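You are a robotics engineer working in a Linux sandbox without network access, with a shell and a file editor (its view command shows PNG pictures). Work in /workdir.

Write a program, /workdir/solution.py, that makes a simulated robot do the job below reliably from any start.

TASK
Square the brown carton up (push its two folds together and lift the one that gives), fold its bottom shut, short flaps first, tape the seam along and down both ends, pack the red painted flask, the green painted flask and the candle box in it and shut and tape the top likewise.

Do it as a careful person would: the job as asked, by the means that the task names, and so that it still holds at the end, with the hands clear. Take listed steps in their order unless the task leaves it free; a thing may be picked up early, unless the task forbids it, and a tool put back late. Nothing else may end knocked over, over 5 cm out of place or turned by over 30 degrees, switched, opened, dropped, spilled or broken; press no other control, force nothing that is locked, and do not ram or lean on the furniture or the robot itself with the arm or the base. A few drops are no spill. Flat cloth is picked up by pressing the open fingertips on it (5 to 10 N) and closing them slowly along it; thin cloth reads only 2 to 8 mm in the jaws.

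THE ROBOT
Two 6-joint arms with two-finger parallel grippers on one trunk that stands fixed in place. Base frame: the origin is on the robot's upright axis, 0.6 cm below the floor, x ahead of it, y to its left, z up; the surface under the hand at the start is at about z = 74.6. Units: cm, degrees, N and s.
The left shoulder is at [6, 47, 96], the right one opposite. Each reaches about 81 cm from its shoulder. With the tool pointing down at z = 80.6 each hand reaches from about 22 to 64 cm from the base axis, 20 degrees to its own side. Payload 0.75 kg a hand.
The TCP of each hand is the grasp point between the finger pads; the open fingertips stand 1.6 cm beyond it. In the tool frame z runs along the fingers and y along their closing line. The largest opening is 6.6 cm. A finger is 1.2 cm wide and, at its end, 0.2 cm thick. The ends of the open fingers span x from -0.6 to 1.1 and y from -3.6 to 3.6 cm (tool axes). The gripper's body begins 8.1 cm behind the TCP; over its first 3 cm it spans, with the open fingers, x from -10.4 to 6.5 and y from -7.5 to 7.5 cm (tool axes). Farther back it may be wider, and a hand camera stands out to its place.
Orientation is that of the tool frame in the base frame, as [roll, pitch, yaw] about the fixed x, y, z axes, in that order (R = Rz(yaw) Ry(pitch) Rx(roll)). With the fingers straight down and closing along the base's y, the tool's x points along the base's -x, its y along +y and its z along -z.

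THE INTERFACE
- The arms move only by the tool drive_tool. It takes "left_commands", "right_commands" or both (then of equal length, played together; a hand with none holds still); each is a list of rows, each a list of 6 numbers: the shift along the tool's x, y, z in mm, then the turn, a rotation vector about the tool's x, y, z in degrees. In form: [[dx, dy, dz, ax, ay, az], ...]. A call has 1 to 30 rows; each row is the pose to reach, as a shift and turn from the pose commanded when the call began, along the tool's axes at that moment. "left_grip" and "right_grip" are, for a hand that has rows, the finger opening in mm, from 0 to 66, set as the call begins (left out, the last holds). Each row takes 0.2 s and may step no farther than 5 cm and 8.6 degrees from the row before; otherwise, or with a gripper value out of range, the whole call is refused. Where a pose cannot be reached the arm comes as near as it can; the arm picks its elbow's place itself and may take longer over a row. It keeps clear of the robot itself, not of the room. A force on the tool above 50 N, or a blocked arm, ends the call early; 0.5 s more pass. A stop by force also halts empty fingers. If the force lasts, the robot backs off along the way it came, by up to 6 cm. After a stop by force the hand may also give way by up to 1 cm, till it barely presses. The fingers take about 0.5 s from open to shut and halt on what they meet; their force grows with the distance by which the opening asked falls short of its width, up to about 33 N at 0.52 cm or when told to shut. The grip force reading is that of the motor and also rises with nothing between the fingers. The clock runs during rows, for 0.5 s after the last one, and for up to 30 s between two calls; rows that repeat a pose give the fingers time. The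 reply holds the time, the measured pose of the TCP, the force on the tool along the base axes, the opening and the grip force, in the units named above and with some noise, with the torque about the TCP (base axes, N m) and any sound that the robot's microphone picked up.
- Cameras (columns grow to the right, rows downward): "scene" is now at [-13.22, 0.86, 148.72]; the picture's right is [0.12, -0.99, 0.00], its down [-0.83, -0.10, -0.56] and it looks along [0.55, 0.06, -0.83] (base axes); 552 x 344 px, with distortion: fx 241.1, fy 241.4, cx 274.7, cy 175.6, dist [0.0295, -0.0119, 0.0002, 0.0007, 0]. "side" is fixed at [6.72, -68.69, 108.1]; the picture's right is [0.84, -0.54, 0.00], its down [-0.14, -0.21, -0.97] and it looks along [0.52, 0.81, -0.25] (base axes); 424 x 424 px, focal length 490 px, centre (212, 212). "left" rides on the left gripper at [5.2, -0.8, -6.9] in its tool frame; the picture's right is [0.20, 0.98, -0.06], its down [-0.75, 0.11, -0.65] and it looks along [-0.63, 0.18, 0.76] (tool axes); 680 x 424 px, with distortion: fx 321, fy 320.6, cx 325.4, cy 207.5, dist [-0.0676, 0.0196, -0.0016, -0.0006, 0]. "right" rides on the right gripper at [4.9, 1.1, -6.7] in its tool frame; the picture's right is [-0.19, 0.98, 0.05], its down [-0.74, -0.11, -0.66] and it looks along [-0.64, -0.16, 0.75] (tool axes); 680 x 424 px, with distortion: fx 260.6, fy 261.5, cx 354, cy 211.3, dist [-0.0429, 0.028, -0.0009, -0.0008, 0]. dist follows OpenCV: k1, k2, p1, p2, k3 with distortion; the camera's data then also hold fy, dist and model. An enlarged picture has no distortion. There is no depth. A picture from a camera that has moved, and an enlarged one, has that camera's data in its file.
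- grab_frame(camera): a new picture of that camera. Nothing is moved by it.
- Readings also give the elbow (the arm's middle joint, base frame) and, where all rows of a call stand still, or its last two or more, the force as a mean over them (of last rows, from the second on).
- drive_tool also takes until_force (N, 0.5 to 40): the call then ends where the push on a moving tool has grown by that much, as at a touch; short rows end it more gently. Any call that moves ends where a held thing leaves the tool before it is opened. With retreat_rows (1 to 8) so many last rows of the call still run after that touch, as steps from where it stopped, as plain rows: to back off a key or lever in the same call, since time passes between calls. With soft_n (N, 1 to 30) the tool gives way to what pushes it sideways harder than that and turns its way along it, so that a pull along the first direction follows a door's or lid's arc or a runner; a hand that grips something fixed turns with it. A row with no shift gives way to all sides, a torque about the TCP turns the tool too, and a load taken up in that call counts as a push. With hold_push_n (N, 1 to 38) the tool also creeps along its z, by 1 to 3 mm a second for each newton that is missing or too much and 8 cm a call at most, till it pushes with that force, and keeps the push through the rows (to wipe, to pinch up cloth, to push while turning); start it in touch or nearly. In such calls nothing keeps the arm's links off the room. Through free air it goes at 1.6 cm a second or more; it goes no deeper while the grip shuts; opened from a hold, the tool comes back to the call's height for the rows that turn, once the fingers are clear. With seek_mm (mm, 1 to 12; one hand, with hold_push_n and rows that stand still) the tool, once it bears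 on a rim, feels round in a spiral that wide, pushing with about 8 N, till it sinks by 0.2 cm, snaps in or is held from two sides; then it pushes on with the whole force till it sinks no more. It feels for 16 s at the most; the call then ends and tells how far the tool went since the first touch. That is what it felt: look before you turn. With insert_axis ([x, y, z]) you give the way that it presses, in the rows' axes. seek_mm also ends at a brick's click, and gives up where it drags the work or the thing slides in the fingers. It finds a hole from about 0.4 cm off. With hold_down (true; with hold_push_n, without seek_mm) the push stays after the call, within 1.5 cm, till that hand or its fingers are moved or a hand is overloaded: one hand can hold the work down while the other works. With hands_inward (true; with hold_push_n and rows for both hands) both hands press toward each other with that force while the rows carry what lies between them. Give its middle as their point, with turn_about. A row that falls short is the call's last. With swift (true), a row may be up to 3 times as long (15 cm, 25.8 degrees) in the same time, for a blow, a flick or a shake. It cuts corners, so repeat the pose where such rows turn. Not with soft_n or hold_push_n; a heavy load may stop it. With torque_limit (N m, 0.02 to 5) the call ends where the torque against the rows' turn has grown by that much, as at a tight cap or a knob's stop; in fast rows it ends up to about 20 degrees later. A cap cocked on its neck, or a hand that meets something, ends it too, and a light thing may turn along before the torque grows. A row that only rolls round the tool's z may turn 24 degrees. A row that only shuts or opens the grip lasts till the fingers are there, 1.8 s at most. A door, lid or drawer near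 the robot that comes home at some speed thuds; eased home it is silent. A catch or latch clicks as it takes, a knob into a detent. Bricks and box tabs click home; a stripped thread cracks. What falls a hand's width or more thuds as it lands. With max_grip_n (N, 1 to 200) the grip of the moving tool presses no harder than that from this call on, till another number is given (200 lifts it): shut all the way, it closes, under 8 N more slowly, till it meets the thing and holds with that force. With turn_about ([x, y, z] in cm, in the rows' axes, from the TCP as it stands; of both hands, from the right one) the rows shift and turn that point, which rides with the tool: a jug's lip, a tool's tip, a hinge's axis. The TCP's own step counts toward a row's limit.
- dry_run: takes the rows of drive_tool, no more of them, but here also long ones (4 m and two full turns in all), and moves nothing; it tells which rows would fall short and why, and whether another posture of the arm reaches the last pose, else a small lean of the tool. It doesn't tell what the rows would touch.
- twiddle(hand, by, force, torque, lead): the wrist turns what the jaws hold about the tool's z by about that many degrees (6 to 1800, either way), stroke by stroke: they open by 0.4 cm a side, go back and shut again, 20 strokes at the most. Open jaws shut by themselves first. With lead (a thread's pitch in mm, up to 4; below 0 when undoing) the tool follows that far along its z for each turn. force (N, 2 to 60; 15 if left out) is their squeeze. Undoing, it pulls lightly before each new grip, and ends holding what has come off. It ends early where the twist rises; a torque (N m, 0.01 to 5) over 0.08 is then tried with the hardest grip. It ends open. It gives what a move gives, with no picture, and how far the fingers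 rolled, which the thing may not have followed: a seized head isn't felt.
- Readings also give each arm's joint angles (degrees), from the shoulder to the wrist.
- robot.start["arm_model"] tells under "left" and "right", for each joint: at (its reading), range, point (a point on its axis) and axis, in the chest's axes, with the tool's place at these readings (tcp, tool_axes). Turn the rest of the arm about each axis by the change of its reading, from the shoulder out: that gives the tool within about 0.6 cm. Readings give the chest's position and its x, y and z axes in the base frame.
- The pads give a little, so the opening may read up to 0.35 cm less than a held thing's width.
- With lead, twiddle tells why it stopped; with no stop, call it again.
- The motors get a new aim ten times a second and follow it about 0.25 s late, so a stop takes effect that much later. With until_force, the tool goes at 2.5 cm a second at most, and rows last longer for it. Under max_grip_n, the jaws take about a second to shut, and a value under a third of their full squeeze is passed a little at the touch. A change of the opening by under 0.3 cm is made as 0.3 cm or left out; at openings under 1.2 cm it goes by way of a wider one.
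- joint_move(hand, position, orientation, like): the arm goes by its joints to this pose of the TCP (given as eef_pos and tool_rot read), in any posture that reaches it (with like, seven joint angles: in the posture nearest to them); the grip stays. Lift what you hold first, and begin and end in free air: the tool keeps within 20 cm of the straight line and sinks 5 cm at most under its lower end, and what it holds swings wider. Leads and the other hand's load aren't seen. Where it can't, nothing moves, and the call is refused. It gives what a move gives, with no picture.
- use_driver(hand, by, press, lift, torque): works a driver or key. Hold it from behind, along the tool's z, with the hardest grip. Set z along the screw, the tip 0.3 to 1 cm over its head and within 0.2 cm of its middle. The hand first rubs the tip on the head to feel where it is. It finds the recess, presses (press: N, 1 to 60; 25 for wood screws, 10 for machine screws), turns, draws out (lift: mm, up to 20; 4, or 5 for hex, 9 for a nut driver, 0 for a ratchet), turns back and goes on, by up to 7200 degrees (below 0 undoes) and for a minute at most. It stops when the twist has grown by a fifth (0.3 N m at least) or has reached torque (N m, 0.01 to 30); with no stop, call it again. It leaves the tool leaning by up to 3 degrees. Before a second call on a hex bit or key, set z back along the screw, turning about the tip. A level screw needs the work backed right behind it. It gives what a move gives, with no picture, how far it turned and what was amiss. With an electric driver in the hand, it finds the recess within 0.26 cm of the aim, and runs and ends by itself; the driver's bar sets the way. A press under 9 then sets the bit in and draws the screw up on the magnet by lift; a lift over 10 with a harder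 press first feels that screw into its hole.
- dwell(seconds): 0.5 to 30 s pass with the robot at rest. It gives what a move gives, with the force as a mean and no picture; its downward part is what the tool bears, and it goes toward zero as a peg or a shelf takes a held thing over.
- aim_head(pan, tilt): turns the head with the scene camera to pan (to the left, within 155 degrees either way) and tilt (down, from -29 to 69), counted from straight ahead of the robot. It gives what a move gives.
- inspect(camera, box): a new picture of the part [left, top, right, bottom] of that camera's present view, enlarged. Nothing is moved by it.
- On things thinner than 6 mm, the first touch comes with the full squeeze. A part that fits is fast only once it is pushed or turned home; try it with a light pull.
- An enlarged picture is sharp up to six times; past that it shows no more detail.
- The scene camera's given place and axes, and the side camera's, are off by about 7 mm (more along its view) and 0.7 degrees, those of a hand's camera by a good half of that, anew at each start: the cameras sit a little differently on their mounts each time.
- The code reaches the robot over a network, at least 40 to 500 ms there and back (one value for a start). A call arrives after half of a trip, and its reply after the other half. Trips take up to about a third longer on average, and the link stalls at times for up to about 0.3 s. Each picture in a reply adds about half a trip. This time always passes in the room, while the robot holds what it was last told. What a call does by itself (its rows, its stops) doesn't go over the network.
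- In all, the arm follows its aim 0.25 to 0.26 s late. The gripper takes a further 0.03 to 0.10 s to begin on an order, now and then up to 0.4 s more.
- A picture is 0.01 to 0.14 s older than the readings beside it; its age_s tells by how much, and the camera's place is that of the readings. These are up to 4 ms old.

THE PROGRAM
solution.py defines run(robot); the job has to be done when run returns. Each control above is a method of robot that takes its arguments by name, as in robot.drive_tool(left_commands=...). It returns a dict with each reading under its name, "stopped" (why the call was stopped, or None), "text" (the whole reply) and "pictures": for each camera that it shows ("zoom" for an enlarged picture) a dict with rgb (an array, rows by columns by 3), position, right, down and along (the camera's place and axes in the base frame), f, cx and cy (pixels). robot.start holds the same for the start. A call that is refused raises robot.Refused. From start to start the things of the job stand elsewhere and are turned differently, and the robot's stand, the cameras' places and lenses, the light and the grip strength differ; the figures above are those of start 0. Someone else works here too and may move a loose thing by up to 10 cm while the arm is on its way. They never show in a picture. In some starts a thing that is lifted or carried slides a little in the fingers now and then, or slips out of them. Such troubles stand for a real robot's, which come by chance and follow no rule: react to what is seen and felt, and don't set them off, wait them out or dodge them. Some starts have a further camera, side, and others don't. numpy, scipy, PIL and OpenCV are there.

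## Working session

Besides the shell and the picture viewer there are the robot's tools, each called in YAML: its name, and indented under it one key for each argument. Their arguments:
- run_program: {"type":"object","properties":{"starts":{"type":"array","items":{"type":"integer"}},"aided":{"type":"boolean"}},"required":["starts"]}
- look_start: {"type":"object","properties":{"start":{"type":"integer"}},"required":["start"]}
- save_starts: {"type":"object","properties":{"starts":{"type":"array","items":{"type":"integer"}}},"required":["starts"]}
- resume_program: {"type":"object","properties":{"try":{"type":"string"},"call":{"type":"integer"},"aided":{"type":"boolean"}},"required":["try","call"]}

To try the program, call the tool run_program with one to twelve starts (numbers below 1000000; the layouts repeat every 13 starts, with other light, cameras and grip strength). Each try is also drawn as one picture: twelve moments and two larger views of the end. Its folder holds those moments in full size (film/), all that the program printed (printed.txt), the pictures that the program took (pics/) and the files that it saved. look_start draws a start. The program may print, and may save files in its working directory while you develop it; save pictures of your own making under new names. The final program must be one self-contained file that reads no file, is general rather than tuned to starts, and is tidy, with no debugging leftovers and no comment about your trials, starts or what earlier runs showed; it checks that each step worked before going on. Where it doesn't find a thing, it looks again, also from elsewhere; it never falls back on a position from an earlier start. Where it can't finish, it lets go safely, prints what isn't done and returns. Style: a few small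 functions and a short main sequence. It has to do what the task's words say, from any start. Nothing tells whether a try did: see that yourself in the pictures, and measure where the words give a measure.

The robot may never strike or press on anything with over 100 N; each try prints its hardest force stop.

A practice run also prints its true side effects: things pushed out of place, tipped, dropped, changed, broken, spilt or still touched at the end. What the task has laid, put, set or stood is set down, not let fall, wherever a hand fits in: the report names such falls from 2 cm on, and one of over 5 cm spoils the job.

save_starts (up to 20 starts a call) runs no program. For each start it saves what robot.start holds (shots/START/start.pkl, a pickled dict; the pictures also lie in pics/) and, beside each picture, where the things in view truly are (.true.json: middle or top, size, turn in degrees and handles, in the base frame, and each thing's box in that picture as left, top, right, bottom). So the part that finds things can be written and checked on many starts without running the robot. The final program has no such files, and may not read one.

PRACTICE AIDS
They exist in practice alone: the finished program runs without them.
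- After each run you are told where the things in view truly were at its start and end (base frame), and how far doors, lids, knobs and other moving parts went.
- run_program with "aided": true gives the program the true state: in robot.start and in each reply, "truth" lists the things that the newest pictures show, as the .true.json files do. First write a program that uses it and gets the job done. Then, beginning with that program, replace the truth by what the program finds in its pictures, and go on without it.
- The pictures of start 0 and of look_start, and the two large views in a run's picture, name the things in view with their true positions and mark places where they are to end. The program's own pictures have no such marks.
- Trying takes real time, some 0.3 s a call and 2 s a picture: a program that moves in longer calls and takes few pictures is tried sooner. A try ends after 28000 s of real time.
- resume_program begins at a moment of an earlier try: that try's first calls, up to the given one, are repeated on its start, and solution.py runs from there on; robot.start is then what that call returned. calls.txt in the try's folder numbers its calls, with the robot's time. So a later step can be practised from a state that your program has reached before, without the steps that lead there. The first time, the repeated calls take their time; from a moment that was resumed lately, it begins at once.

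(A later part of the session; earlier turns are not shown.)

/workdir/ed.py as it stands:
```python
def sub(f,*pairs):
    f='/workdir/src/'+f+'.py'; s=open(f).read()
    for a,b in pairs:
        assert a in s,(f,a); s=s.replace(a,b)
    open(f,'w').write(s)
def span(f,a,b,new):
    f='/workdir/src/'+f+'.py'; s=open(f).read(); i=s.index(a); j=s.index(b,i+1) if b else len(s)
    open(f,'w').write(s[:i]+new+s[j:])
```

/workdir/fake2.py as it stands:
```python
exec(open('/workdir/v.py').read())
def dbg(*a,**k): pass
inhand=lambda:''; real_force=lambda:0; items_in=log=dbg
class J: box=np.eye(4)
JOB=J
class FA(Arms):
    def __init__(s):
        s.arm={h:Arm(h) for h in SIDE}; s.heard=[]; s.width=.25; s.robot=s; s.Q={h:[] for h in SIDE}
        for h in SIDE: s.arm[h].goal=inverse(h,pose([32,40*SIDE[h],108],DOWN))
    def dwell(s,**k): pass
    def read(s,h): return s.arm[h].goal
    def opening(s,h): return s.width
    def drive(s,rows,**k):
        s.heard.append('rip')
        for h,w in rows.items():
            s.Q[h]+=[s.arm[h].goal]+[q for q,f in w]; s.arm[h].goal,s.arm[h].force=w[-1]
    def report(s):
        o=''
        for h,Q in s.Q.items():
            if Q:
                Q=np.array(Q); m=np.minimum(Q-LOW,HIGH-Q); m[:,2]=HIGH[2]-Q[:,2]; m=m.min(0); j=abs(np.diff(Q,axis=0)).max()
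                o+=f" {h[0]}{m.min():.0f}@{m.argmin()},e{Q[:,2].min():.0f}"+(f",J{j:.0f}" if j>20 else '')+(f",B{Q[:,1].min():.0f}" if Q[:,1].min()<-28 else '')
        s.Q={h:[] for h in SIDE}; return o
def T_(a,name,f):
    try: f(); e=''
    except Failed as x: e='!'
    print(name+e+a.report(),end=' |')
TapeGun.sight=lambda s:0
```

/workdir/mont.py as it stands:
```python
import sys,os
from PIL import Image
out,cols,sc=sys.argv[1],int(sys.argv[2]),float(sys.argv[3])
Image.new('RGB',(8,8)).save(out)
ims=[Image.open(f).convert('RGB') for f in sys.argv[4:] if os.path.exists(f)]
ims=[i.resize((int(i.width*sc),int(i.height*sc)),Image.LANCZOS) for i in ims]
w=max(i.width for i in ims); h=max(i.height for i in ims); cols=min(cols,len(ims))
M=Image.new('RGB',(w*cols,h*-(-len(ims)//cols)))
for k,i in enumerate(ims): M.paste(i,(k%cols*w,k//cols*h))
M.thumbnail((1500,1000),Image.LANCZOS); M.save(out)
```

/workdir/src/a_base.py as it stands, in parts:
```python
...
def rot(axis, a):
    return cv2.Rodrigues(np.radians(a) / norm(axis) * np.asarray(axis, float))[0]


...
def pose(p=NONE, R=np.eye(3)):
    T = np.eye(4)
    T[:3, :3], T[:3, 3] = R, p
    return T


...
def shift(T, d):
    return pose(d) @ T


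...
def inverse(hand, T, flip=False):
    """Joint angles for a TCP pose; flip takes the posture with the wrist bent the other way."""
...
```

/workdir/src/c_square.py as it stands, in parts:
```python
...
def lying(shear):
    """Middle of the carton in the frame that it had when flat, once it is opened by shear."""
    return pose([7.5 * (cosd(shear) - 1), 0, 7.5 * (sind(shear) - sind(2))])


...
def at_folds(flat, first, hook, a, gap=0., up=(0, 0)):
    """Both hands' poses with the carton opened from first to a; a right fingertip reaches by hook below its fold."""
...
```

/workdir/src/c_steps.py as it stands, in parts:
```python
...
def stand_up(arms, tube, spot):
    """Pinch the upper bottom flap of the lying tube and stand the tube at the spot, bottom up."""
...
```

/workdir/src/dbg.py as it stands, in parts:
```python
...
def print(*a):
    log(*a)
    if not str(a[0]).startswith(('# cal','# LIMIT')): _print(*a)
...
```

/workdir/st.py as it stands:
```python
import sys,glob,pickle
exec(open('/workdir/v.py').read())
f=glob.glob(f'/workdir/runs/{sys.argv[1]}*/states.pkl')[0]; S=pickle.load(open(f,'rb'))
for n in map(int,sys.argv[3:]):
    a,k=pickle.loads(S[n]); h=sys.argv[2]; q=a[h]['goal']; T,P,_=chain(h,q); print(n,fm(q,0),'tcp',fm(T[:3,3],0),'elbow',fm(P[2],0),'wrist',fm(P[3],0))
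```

run_program:
  starts: [14,17,18,19]
  aided: true

```text
start 14: the program ran to its end; ended at 842 s after 321 calls; force stops 0; side effects: none; picture: runs/089_start14/film.png
truly, at the start (base frame, cm): brown carton middle [40.1, -3.1, 74.6], turned -102.0 degrees; red painted flask middle [46.1, 19.7, 76.5], turned -88.0 degrees; brown carton inside top [36.3, -2.3, 82.2], turned -102.0 degrees; green painted flask middle [38.2, 21.5, 76.5], turned -91.0 degrees; candle box middle [54.5, 23.8, 76.3], turned 78.0 degrees; brown carton back bottom flap middle [28.8, -16.0, 75.5], turned to 0.0 degrees (shut 90.0, open 0.0); brown carton back wall middle [36.9, -17.8, 75.5], turned to 178.0 degrees (shut 90.0, open 0.0); brown carton front bottom flap middle [32.0, -1.3, 74.6], turned to 0.0 degrees (shut 90.0, open 0.0); brown carton left bottom flap middle [32.9, 1.1, 75.2], turned to 0.0 degrees (shut 90.0, open 0.0); brown carton left wall middle [40.7, -0.7, 75.2], turned to 2.0 degrees (shut 90.0, open 0.0); brown carton back top flap middle [45.1, -19.5, 75.5], turned to 0.0 degrees (shut 90.0, open 0.0); brown carton left top flap middle [48.5, -2.4, 75.2], turned to 0.0 degrees (shut 90.0, open 0.0); brown carton front top flap middle [48.3, -4.9, 74.6], turned to 0.0 degrees (shut 90.0, open 0.0); order tray middle [46.8, 20.5, 75.2], turned -86.0 degrees; checked cloth middle [65.0, 45.8, 76.4], its own corners [[71.7, 45.3, 77.5], [70.3, 37.8, 74.5], [70.9, 39.8, 77.3], [61.3, 56.8, 74.5]], 22% lying open; red tape gun middle [39.5, -42.3, 77.3], turned -60.0 degrees
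truly, at the end (base frame, cm): brown carton middle [40.4, -0.6, 86.5], turned 147.0 degrees; red painted flask middle [46.1, 19.7, 76.5], turned -88.0 degrees; brown carton inside top [36.2, -7.1, 90.5], turned 147.0 degrees; green painted flask middle [38.2, 21.5, 76.5], turned -91.0 degrees; candle box middle [54.5, 23.8, 76.3], turned 78.0 degrees; order tray middle [46.8, 20.5, 75.2], turned -86.0 degrees
truly, parts that move: brown carton back bottom flap turns from 90 (shut) to 0 (open) degrees: 0 at the start, -1.8 to 90.3 on the way, 90.3 at the end; brown carton back wall turns from 90 (shut) to 0 (open) degrees: 178 at the start, 45 to 178 on the way, 90.5 at the end; brown carton front bottom flap turns from 90 (shut) to 0 (open) degrees: 0 at the start, -0.8 to 90.3 on the way, 90.3 at the end; brown carton left bottom flap turns from 90 (shut) to 0 (open) degrees: 0 at the start, 0 to 95.8 on the way, 90 at the end; brown carton left wall turns from 90 (shut) to 0 (open) degrees: 2 at the start, 2 to 135 on the way, 89.5 at the end; brown carton back top flap turns from 90 (shut) to 0 (open) degrees: 0 at the start, -0.5 to 2.9 on the way, 1.1 at the end; brown carton left top flap turns from 90 (shut) to 0 (open) degrees: 0 at the start, 0 to 0.1 on the way, 0 at the end; brown carton front top flap turns from 90 (shut) to 0 (open) degrees: 0 at the start, -2.4 to 0.9 on the way, 0.9 at the end
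  STOPPED 194 stopped in row 6 (right hand): the held thing left the tool; the commanded pose is now the measured one
FAILED 194 shut>take>move>drive Failed('stopped in row 6 (right hand): the held thing left the tool; the commanded pose is now the measured on
  TXT 293 right hand out of reach, : row 7 (row 7: the arm would meet the robot's body; short by 1.7 cm and 0.0 degrees)
FAILED 293 turn_over>roll_over>move>drive Failed('the place is out of reach')
  TXT 309 right hand out of reach, : row 6 (row 6: the arm would meet the robot's body; short by 0.3 cm and 0.0 degrees)
FAILED 309 turn_over>roll_over>move>drive Failed('the place is out of reach')
gave up

start 17: the program ran to its end; ended at 275 s after 130 calls; force stops 2, the hardest at 50 N; side effects: none; picture: runs/089_start17/film.png
truly, at the start (base frame, cm): brown carton middle [39.0, -6.2, 73.9], turned -105.0 degrees; red painted flask middle [34.0, 25.3, 75.7], turned 82.0 degrees; brown carton inside top [35.1, -5.2, 81.6], turned -105.0 degrees; green painted flask middle [41.3, 22.8, 75.7], turned -95.0 degrees; candle box middle [48.1, 21.1, 75.9], turned 86.0 degrees; brown carton left bottom flap middle [31.9, -1.7, 74.6], turned to 0.0 degrees (shut 90.0, open 0.0); brown carton front bottom flap middle [30.9, -4.1, 73.9], turned to 0.0 degrees (shut 90.0, open 0.0); brown carton left wall middle [39.6, -3.8, 74.6], turned to 2.0 degrees (shut 90.0, open 0.0); brown carton back bottom flap middle [27.0, -18.6, 74.8], turned to 0.0 degrees (shut 90.0, open 0.0); brown carton back wall middle [35.2, -20.7, 74.8], turned to 178.0 degrees (shut 90.0, open 0.0); brown carton left top flap middle [47.3, -5.8, 74.6], turned to 0.0 degrees (shut 90.0, open 0.0); brown carton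 front top flap middle [47.1, -8.3, 73.9], turned to 0.0 degrees (shut 90.0, open 0.0); brown carton back top flap middle [43.3, -22.8, 74.8], turned to 0.0 degrees (shut 90.0, open 0.0); order tray middle [41.4, 21.7, 74.6], turned -103.0 degrees; red tape gun middle [41.9, -43.5, 76.6], turned -44.0 degrees; leaflet middle [75.4, -12.8, 87.0], turned -85.0 degrees
truly, at the end (base frame, cm): brown carton middle [39.1, -3.7, 73.9], turned -90.0 degrees; red painted flask middle [34.0, 25.3, 75.7], turned 82.0 degrees; brown carton inside top [35.2, -3.7, 81.6], turned -90.0 degrees; green painted flask middle [41.3, 22.8, 75.7], turned -95.0 degrees; candle box middle [48.1, 21.1, 75.9], turned 86.0 degrees; red tape gun middle [41.9, -43.5, 76.6], turned -44.0 degrees; brown carton back bottom flap middle [30.7, -17.3, 80.5], turned to 0.4 degrees (shut 90.0, open 0.0); brown carton back wall middle [39.1, -17.4, 80.5], turned to 155.5 degrees (shut 90.0, open 0.0); brown carton right bottom flap middle [31.1, -20.6, 77.0], turned to -0.0 degrees (shut 90.0, open 0.0); brown carton right wall middle [39.1, -20.6, 77.0], turned to 24.5 degrees (shut 90.0, open 0.0); order tray middle [41.4, 21.7, 74.6], turned -103.0 degrees; brown carton back top flap middle [47.5, -17.4, 80.5], turned to 0.0 degrees (shut 90.0, open 0.0); brown carton right top flap middle [47.0, -20.7, 77.0], turned to -0.0 degrees (shut 90.0, open 0.0); checked cloth middle [58.3, 49.1, 75.8], its own corners [[65.0, 49.1, 76.8], [64.2, 41.5, 73.9], [64.7, 43.5, 76.6], [53.6, 59.7, 73.8]], 22% lying open
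truly, parts that move: brown carton left bottom flap turns from 90 (shut) to 0 (open) degrees: 0 at the start, 0 to 0.4 on the way, 0.3 at the end; brown carton front bottom flap turns from 90 (shut) to 0 (open) degrees: 0 at the start, 0 to 0.4 on the way, 0.4 at the end; brown carton left wall turns from 90 (shut) to 0 (open) degrees: 2 at the start, 2 to 77.2 on the way, 24.5 at the end; brown carton back bottom flap turns from 90 (shut) to 0 (open) degrees: 0 at the start, 0 to 0.5 on the way, 0.4 at the end; brown carton back wall turns from 90 (shut) to 0 (open) degrees: 178 at the start, 102.8 to 178 on the way, 155.5 at the end; brown carton left top flap turns from 90 (shut) to 0 (open) degrees: 0 at the start, 0 to 0 on the way, 0 at the end; brown carton front top flap turns from 90 (shut) to 0 (open) degrees: 0 at the start, 0 to 0 on the way, 0 at the end; brown carton back top flap turns from 90 (shut) to 0 (open) degrees: 0 at the start, 0 to 0 on the way, 0 at the end
  STOPPED 80 stopped in row 5 (left hand): the force on the tool passed its limit at 50 N (the readings are from after the stop); the commanded
FAILED 80 square>crack_open>squeeze>move Failed('stopped in row 5 (left hand): the force on the tool passed its limit at 50 N (the readings are from af
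  STOPPED 118 stopped in row 9 (left hand): the force on the tool passed its limit at 50 N (the readings are from after the stop); the commanded
FAILED 118 square>push_square>reach_folds>move Failed('stopped in row 9 (left hand): the force on the tool passed its limit at 50 N (the readings are from af
gave up

start 18: the program ran to its end; ended at 593 s after 271 calls; force stops 1, the hardest at 50 N; side effects: none; picture: runs/089_start18/film.png
truly, at the start (base frame, cm): brown carton middle [47.4, 0.3, 75.0], turned -85.0 degrees; red painted flask middle [43.1, 28.6, 76.9], turned 75.0 degrees; brown carton inside top [43.5, 0.0, 82.7], turned -85.0 degrees; green painted flask middle [51.6, 26.0, 76.9], turned 78.0 degrees; candle box middle [60.5, 27.0, 76.8], turned -13.0 degrees; order tray middle [52.5, 26.0, 75.7], turned -92.0 degrees; brown carton left bottom flap middle [39.2, 2.1, 75.7], turned to 0.0 degrees (shut 90.0, open 0.0); brown carton front bottom flap middle [39.1, -0.4, 75.0], turned to 0.0 degrees (shut 90.0, open 0.0); brown carton back bottom flap middle [40.5, -15.4, 75.9], turned to 0.0 degrees (shut 90.0, open 0.0); brown carton left wall middle [47.2, 2.8, 75.7], turned to 2.0 degrees (shut 90.0, open 0.0); brown carton back wall middle [48.8, -14.6, 75.9], turned to 178.0 degrees (shut 90.0, open 0.0); brown carton left top flap middle [55.1, 3.6, 75.7], turned to 0.0 degrees (shut 90.0, open 0.0); brown carton front top flap middle [55.8, 1.1, 75.0], turned to 0.0 degrees (shut 90.0, open 0.0); brown carton back top flap middle [57.2, -13.8, 75.9], turned to 0.0 degrees (shut 90.0, open 0.0); checked cloth middle [71.2, 51.7, 76.9], its own corners [[77.9, 51.4, 77.9], [76.7, 43.8, 75.0], [77.3, 45.8, 77.7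], [67.1, 62.6, 74.9]], 22% lying open
truly, at the end (base frame, cm): brown carton middle [43.8, 2.7, 87.0], turned 150.0 degrees; red painted flask middle [43.1, 28.6, 76.9], turned 75.0 degrees; brown carton inside top [39.9, -4.0, 90.9], turned 150.0 degrees; green painted flask middle [51.6, 26.0, 76.9], turned 78.0 degrees; candle box middle [60.5, 27.0, 76.8], turned -13.0 degrees; brown carton back bottom flap middle [37.6, -8.0, 93.9], turned to 52.1 degrees (shut 90.0, open 0.0); brown carton back wall middle [36.1, -10.6, 87.0], turned to 90.2 degrees (shut 90.0, open 0.0); red tape gun middle [49.9, -38.0, 77.7], turned 13.0 degrees; brown carton left bottom flap middle [45.5, -7.1, 91.4], turned to 87.1 degrees (shut 90.0, open 0.0); brown carton left wall middle [48.8, -9.1, 87.0], turned to 89.8 degrees (shut 90.0, open 0.0); order tray middle [52.5, 26.0, 75.7], turned -92.0 degrees; brown carton back top flap middle [36.1, -10.6, 78.6], turned to 0.3 degrees (shut 90.0, open 0.0); brown carton right bottom flap middle [34.4, -0.8, 91.3], turned to 87.2 degrees (shut 90.0, open 0.0); brown carton front bottom flap middle [42.3, 0.1, 93.9], turned to 51.6 degrees (shut 90.0, open 0.0); brown carton right wall middle [31.1, 1.1, 87.0], turned to 89.8 degrees (shut 90.0, open 0.0)
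truly, parts that move: brown carton left bottom flap turns from 90 (shut) to 0 (open) degrees: 0 at the start, 0 to 93.7 on the way, 87.1 at the end; brown carton front bottom flap turns from 90 (shut) to 0 (open) degrees: 0 at the start, -0.9 to 90.6 on the way, 51.6 at the end; brown carton back bottom flap turns from 90 (shut) to 0 (open) degrees: 0 at the start, -1.8 to 90.3 on the way, 52.1 at the end; brown carton left wall turns from 90 (shut) to 0 (open) degrees: 2 at the start, 2 to 135 on the way, 89.8 at the end; brown carton back wall turns from 90 (shut) to 0 (open) degrees: 178 at the start, 45 to 178 on the way, 90.2 at the end; brown carton left top flap turns from 90 (shut) to 0 (open) degrees: 0 at the start, 0 to 0 on the way, -0 at the end; brown carton front top flap turns from 90 (shut) to 0 (open) degrees: 0 at the start, -3.9 to 2.1 on the way, 0.8 at the end; brown carton back top flap turns from 90 (shut) to 0 (open) degrees: 0 at the start, -0.9 to 5.1 on the way, 0.3 at the end
  STOPPED 117 stopped in row 5 (left hand): the force on the tool passed its limit at 50 N (the readings are from after the stop); the commanded
FAILED 117 square>push_square>move>drive Failed('stopped in row 5 (left hand): the force on the tool passed its limit at 50 N (the readings are from af
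  TXT 209 right hand out of reach, : row 3 (row 3: the arm can't take that pose from this posture; short by 0.8 cm and 1.0 degrees)
FAILED 209 shut>take>move>drive Failed('the place is out of reach')
FAILED 253 shut>tape>sight>held Failed('the tape gun is not to be seen in the hand')
gave up

start 19: the program ran to its end; ended at 995 s after 475 calls; force stops 0; side effects: none; picture: runs/089_start19/film.png
truly, at the start (base frame, cm): brown carton middle [41.9, -7.6, 74.7], turned -68.0 degrees; red painted flask middle [51.0, 27.0, 76.7], turned 68.0 degrees; brown carton inside top [38.2, -9.1, 82.4], turned -68.0 degrees; green painted flask middle [42.5, 28.6, 76.7], turned -96.0 degrees; candle box middle [57.7, 25.7, 76.6], turned 85.0 degrees; brown carton left bottom flap middle [33.5, -8.3, 75.4], turned to 0.0 degrees (shut 90.0, open 0.0); brown carton front bottom flap middle [34.1, -10.8, 74.7], turned to 0.0 degrees (shut 90.0, open 0.0); brown carton left wall middle [40.9, -5.3, 75.4], turned to 2.0 degrees (shut 90.0, open 0.0); brown carton left top flap middle [48.3, -2.3, 75.4], turned to 0.0 degrees (shut 90.0, open 0.0); brown carton front top flap middle [49.6, -4.5, 74.7], turned to 0.0 degrees (shut 90.0, open 0.0); brown carton back bottom flap middle [39.6, -24.7, 75.6], turned to 0.0 degrees (shut 90.0, open 0.0); brown carton back wall middle [47.4, -21.6, 75.6], turned to 178.0 degrees (shut 90.0, open 0.0); brown carton right bottom flap middle [40.9, -26.9, 75.0], turned to -0.0 degrees (shut 90.0, open 0.0); brown carton right wall middle [48.4, -23.9, 75.0], turned to 2.0 degrees (shut 90.0, open 0.0); brown carton back top flap middle [55.2, -18.5, 75.6], turned to 0.0 degrees (shut 90.0, open 0.0); brown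 carton right top flap middle [55.8, -20.9, 75.0], turned to -0.0 degrees (shut 90.0, open 0.0)
truly, at the end (base frame, cm): brown carton middle [46.3, 2.8, 79.3], turned -37.0 degrees; red painted flask middle [41.4, -2.3, 76.6], turned 59.0 degrees; brown carton inside top [41.7, -3.3, 75.3], turned -37.0 degrees; green painted flask middle [47.6, -7.4, 76.8], turned 47.0 degrees; candle box middle [45.8, -3.0, 79.2], turned 52.0 degrees; order tray middle [50.0, 25.6, 75.4], turned -101.0 degrees
truly, parts that move: brown carton left bottom flap turns from 90 (shut) to 0 (open) degrees: 0 at the start, 0 to 96.8 on the way, 89.7 at the end; brown carton front bottom flap turns from 90 (shut) to 0 (open) degrees: 0 at the start, -0.5 to 90.7 on the way, 90 at the end; brown carton left wall turns from 90 (shut) to 0 (open) degrees: 2 at the start, 2 to 135 on the way, 90.3 at the end; brown carton left top flap turns from 90 (shut) to 0 (open) degrees: 0 at the start, -1.5 to 107.8 on the way, 90 at the end; brown carton front top flap turns from 90 (shut) to 0 (open) degrees: 0 at the start, -2.4 to 90.6 on the way, 90.3 at the end; brown carton back bottom flap turns from 90 (shut) to 0 (open) degrees: 0 at the start, -1.8 to 90.3 on the way, 90 at the end; brown carton back wall turns from 90 (shut) to 0 (open) degrees: 178 at the start, 45 to 178 on the way, 89.7 at the end; brown carton right bottom flap turns from 90 (shut) to 0 (open) degrees: -0 at the start, -0.1 to 108.9 on the way, 89.7 at the end
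  STOPPED 332 stopped in row 6 (left hand): the held thing left the tool; the commanded pose is now the measured one
FAILED 332 pack>pick_item>move>drive Failed('stopped in row 6 (left hand): the held thing left the tool; the commanded pose is now the measured one
all done
```

```bash
cd /workdir; sed -n '3p;6,30p' runs/089_start17/log.txt | grep -v STOPPED | cut -c1-130; python3 st.py 089_start17 left 78 80 81 117 118 119; echo; grep "# cal" runs/089_start18/log.txt; grep -B3 -A2 "FAILED" runs/089_start18/log.txt | grep -v STOPPED | cut -c1-150;  python3 st.py 089_start18 left 115 117 118;  python3 st.py 089_start18 right 205 206 207 208 209; python3 mont.py /tmp/a.png 4 .75 runs/089_start17/d0081.jpg runs/089_start17/d0119.jpg runs/089_start18/d0116.jpg runs/089_start18/d0118.jpg runs/089_start18/d0210.jpg runs/089_start18/d0253s.jpg runs/089_start18/d0254.jpg runs/089_start14/d0294.jpg
```

```text
# cal 0.8,0.8,0.9,0.9,0.9 dq -1.9,-0.7,0.7,3.4,1.1,0.5 0.8,0.5,-0.3,-0.0,-2.5,1.2
# carton [64] 37.6,-13.1,74.3 -104 (1.37) s0.99
slid [70] C 40.0,-4.8,74.0 -92.0 1 W2 b0,0,0,0 t0,0,0,0 l0.2,0.3,0.4 r0.1,-0.0,0.2  
# carton [75] 40.3,-11.8,74.3 -90 (1.48) s1.00
FAILED 80 square>crack_open>squeeze>move Failed('stopped in row 5 (left hand): the force on the tool passed its limit at 50 N (the
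failed [81] C 40.0,-4.0,73.9 -92.0 0 l-0.2,1.0,0.5 r-0.3,0.7,-0.2 
retreated [90] l0.0,0.0,0.3 r-0.1,-0.1,0.4 
== square it up 91
# carton [93] 40.3,-11.0,74.3 -91 (1.50) s0.99
sq 2 7 [99] C 39.7,-3.5,74.0 -90.0 0 l0.6,0.1,0.4 r-0.0,0.7,-0.1 
sq 11 7 [101] C 39.7,-3.7,74.7 -90.0 4 l0.6,-0.2,0.3 r0.0,0.2,0.1 
sq 11 17 [103] C 39.7,-3.7,74.0 -90.0 0 l0.6,-0.2,0.4 r0.1,0.4,0.3 
sq 28 8 [105] C 39.6,-3.7,74.0 -90.0 0 l0.4,-0.2,0.4 r-0.1,0.5,0.2 
sq 70 6 [107] C 39.1,-6.3,74.3 -89.0 2 l-0.3,-0.4,-0.1 r-0.3,1.1,0.3 
sq 40 1 [109] C 39.1,-3.8,73.9 -90.0 0 l-0.0,-0.3,0.4 r-0.1,0.1,0.0 
sq 28 0 [111] C 39.1,-3.9,73.9 -90.0 0 l-0.0,-0.3,0.3 r-0.2,0.0,-0.2 
# carton [115] 39.6,-10.9,74.3 -89 (23.12) s0.97
FAILED 118 square>push_square>reach_folds>move Failed('stopped in row 9 (left hand): the force on the tool passed its limit at 50 
failed [119] C 39.1,-3.7,73.9 -90.0 0 l-0.2,1.2,0.4 r0.1,-0.1,-0.3 
retreated [128] l0.1,-0.1,0.4 r-0.0,-0.2,0.2 
gave up
# LIMIT right -21,-28,133,174,26,-38 jump 337 quiet if JOB.gun.grip is None and norm(SPY.arms.goal('right')[:3,3
78 42,40,92,33,36,-73 tcp 40,8,77 elbow 24,31,115 wrist 40,16,95
80 43,43,90,34,34,-74 tcp 40,7,75 elbow 24,30,114 wrist 40,15,93
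81 43,43,90,34,34,-74 tcp 40,7,75 elbow 24,30,114 wrist 40,15,93
117 42,37,97,35,33,-74 tcp 39,9,77 elbow 23,32,116 wrist 39,17,95
118 43,41,95,36,32,-75 tcp 39,8,75 elbow 24,31,115 wrist 39,16,93
119 43,41,95,36,32,-75 tcp 39,8,75 elbow 24,31,115 wrist 39,16,93

# cal 0.9,0.9,0.9,0.9,0.9 dq 1.8,0.3,-0.6,-3.4,-1.1,-1.4 0.7,0.4,-0.3,-3.6,1.4,-1.7
# carton [109] 41.9,-10.9,75.6 -94 (24.40) s0.95
sq 95 6 [115] C 41.5,-8.5,75.3 -90.0 1 W90 l-0.2,1.2,-1.2 r-0.0,0.0,0.1 
FAILED 117 square>push_square>move>drive Failed('stopped in row 5 (left hand): the force on the tool passed its limit at 50 N (the readings are from a
failed [118] C 40.7,-5.8,75.1 -90.0 0 W81 l-2.3,-4.8,-17.0 r-0.7,1.0,-0.1 
retreated [127] C 41.5,-0.6,75.0 -92.0 0 W36 l-0.1,0.0,0.1 r-0.1,0.0,0.3 
--
# tape gun [206] 48.9,-38.8,77.8 8 () s0.92
# LIMIT right 8,21,133,-176,2,181 jump 139 shut self.gun.take(self.see_gun())
  TXT 209 right hand out of reach, : row 3 (row 3: the arm can't take that pose from this posture; short by 0.8 cm and 1.0 degrees)
FAILED 209 shut>take>move>drive Failed('the place is out of reach')
failed [210] C 44.6,2.9,87.0 148.0 90 t0,0,2,-1 l-0.3,-0.2,0.2 r-0.1,-0.2,2.3 
retreated [219] C 44.3,2.9,87.0 148.0 90 b87,87,52,52 t0,0,1,0 l-0.1,-0.1,0.1 r-0.0,-0.2,-0.2 
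--
== tape 243
# tape gun [245] 49.0,-38.8,77.8 8 () s0.94
# tape gun-1.2,-0.0,0.6,0.1,6.6,0.0 [253] 56.8,-13.9,109.0 55 () s0.13
FAILED 253 shut>tape>sight>held Failed('the tape gun is not to be seen in the hand')
failed [254] l-0.5,-0.4,0.2 r0.4,0.2,0.5 slip 1.6,-0.6,-1.0 -3 g2.18 
# LIMIT right 8,21,133,183,3,-178 jump 177 retreat self.gun.put_back(self.gun_home)
115 40,48,83,65,39,-103 tcp 43,2,78 elbow 26,30,112 wrist 44,16,92
117 30,23,93,52,54,-92 tcp 43,11,94 elbow 21,38,121 wrist 44,25,108
118 30,23,93,52,54,-92 tcp 43,11,94 elbow 21,38,121 wrist 44,25,108
205 15,-17,104,0,93,15 tcp 32,-40,108 elbow 3,-48,126 wrist 32,-40,128
206 15,-17,104,0,93,15 tcp 32,-40,108 elbow 3,-48,126 wrist 32,-40,128
207 8,1,128,-0,20,0 tcp 45,-41,89 elbow 13,-46,126 wrist 35,-43,107
208 8,14,132,-0,4,0 tcp 45,-41,81 elbow 19,-45,124 wrist 35,-43,99
209 8,21,132,-180,4,180 tcp 45,-41,78 elbow 22,-45,122 wrist 35,-43,95
```

View /tmp/a.png

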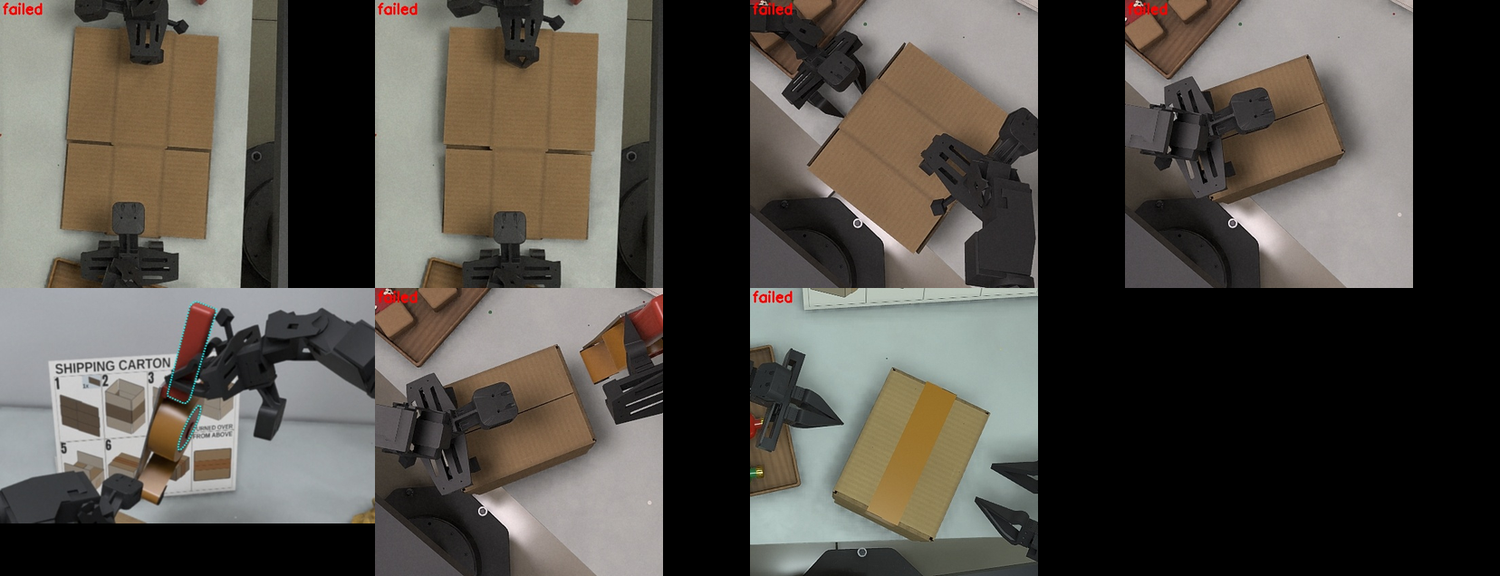

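```bash
cd /workdir
sed -n '/open the top/,/short 50/p' runs/089_start19/log.txt | grep -vE "STOPPED|^half|^out|# box" | cut -c1-140; cat > /tmp/k.py <<'E'
exec(open('/workdir/fake2.py').read())
spot=pose([41,-4.5,74],rot(Z,146))
for x,y in (40,-8),(40,-11),(42,-11),(42,-13),(44,-12),(44,-15),(42,-18):
  for yaw in -100,-90,-78:
    a=FA(); f=pose([x,y,74.6],rot(Z,yaw)); T_(a,f'{x},{y},{yaw}',lambda:stand_up(a,f@lying(90),spot))
    g=f@pose([-(y+18),0,0]); g[1,3]=y
    h=at_folds(pose([x,-18,74.6],f[:3,:3]),24,1.7,135)[1]; print('e%.0f'%inverse('right',shift(h,[0,y+18,0]))[2],end='  ')
  print()
E
python3 /tmp/k.py
```

```text
== open the top 249
splayed [259] C 46.3,2.9,79.3 -36.0 90 t0,0,0,-101 l0.1,-0.2,-0.1 r0.0,0.2,-0.4 
== pack the green flask 264
# green flask [268] 41.7,28.9,76.8 -95 (-0.06) s0.72
nudged [272] C 46.3,2.8,79.3 -37.0 90 t0,0,0,-52 l-0.1,-0.0,-0.2 r-0.1,0.2,0.0 
lifted 5.28 in 1.8,-0.9,0.5 tilt 1 low 5.8 [277] l0.2,-0.0,0.0 
above in 1.2,0.5,1.2 tilt 46 low 21.4 [282] l-0.1,-0.2,0.5 
down [286] C 46.4,2.7,79.3 -37.0 90 l0.2,-0.2,0.8 
  items red 9.8,-29.9,-7.2 14 0; gre -7.7,0.0,-7.0 -3 0; can 3.6,-32.8,-7.3 31 0;
== pack the red flask 293
# red flask [297] 50.1,27.3,76.8 68 (-0.05) s0.49
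nudged [301] l-0.2,-0.1,-0.4 r-0.2,0.2,0.0 
lifted 5.3 in 1.4,1.0,0.6 tilt 1 low 6.0 [306] l-0.0,0.0,0.1 
above in 1.5,0.5,1.1 tilt 47 low 21.1 [310] l-0.1,-0.1,0.4 
down [314] l0.1,-0.0,0.2 
  items red 0.1,-0.5,-7.1 1 4; gre -7.5,0.0,-7.0 -3 0; can 3.6,-32.8,-7.3 31 0;
== pack the candle box 321
# candle box [325] 56.9,26.2,76.7 86 (0.00) s0.90
nudged [329] l-0.2,0.0,-0.2 
FAILED 332 pack>pick_item>move>drive Failed('stopped in row 6 (left hand): the held thing left the tool; the commanded pose is now the measu
failed [333] l0.2,-0.1,-1.2 
retreated [340] l-0.1,0.2,0.1 r-0.0,-0.1,0.2 
== pack the candle box 341
# candle box [345] 57.0,26.1,76.7 86 (0.01) s0.90
nudged [349] l-0.1,-0.2,-0.3 r-0.0,-0.1,0.1 
lifted 4.35 in 1.0,0.9,0.6 tilt 0 low 5.8 [354] l-0.0,-0.1,-0.1 
above in 1.4,0.4,1.1 tilt 47 low 21.8 [358] l0.1,-0.1,0.5 
down [362] l0.1,-0.2,0.3 
  items red 0.2,-0.6,-7.3 4 8; gre -7.7,-0.2,-7.1 -5 5; can -3.7,-2.6,-4.7 -1 17;
== shut and tape the top 369
short 50 [375] C 46.3,2.7,79.3 -37.0 90 t49,51,0,-52 l-0.1,0.0,-0.5 r0.1,-0.3,-0.3 
40,-8,-100 r27@1,e58 |e62  40,-8,-90 r32@1,e64 |e63  40,-8,-78 r33@4,e67 |e65  
40,-11,-100 r30@1,e64 |e71  40,-11,-90 r33@4,e67 |e72  40,-11,-78 r33@4,e67 |e74  
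42,-11,-100 r30@1,e62 |e66  42,-11,-90 r33@4,e67 |e67  42,-11,-78 r33@4,e67 |e69  
42,-13,-100 r32@1,e66 |e72  42,-13,-90 r33@4,e67 |e73  42,-13,-78 r33@3,e67 |e74  
44,-12,-100 r30@1,e62 |e63  44,-12,-90 r33@4,e67 |e65  44,-12,-78 r30@3,e67 |e66  
44,-15,-100 r33@4,e67 |e71  44,-15,-90 r33@4,e67 |e73  44,-15,-78 r27@3,e67 |e74  
42,-18,-100 r33@4,e67 |e83  42,-18,-90 r33@4,e67 |e84  42,-18,-78 r23@2,e67 |e86  
```

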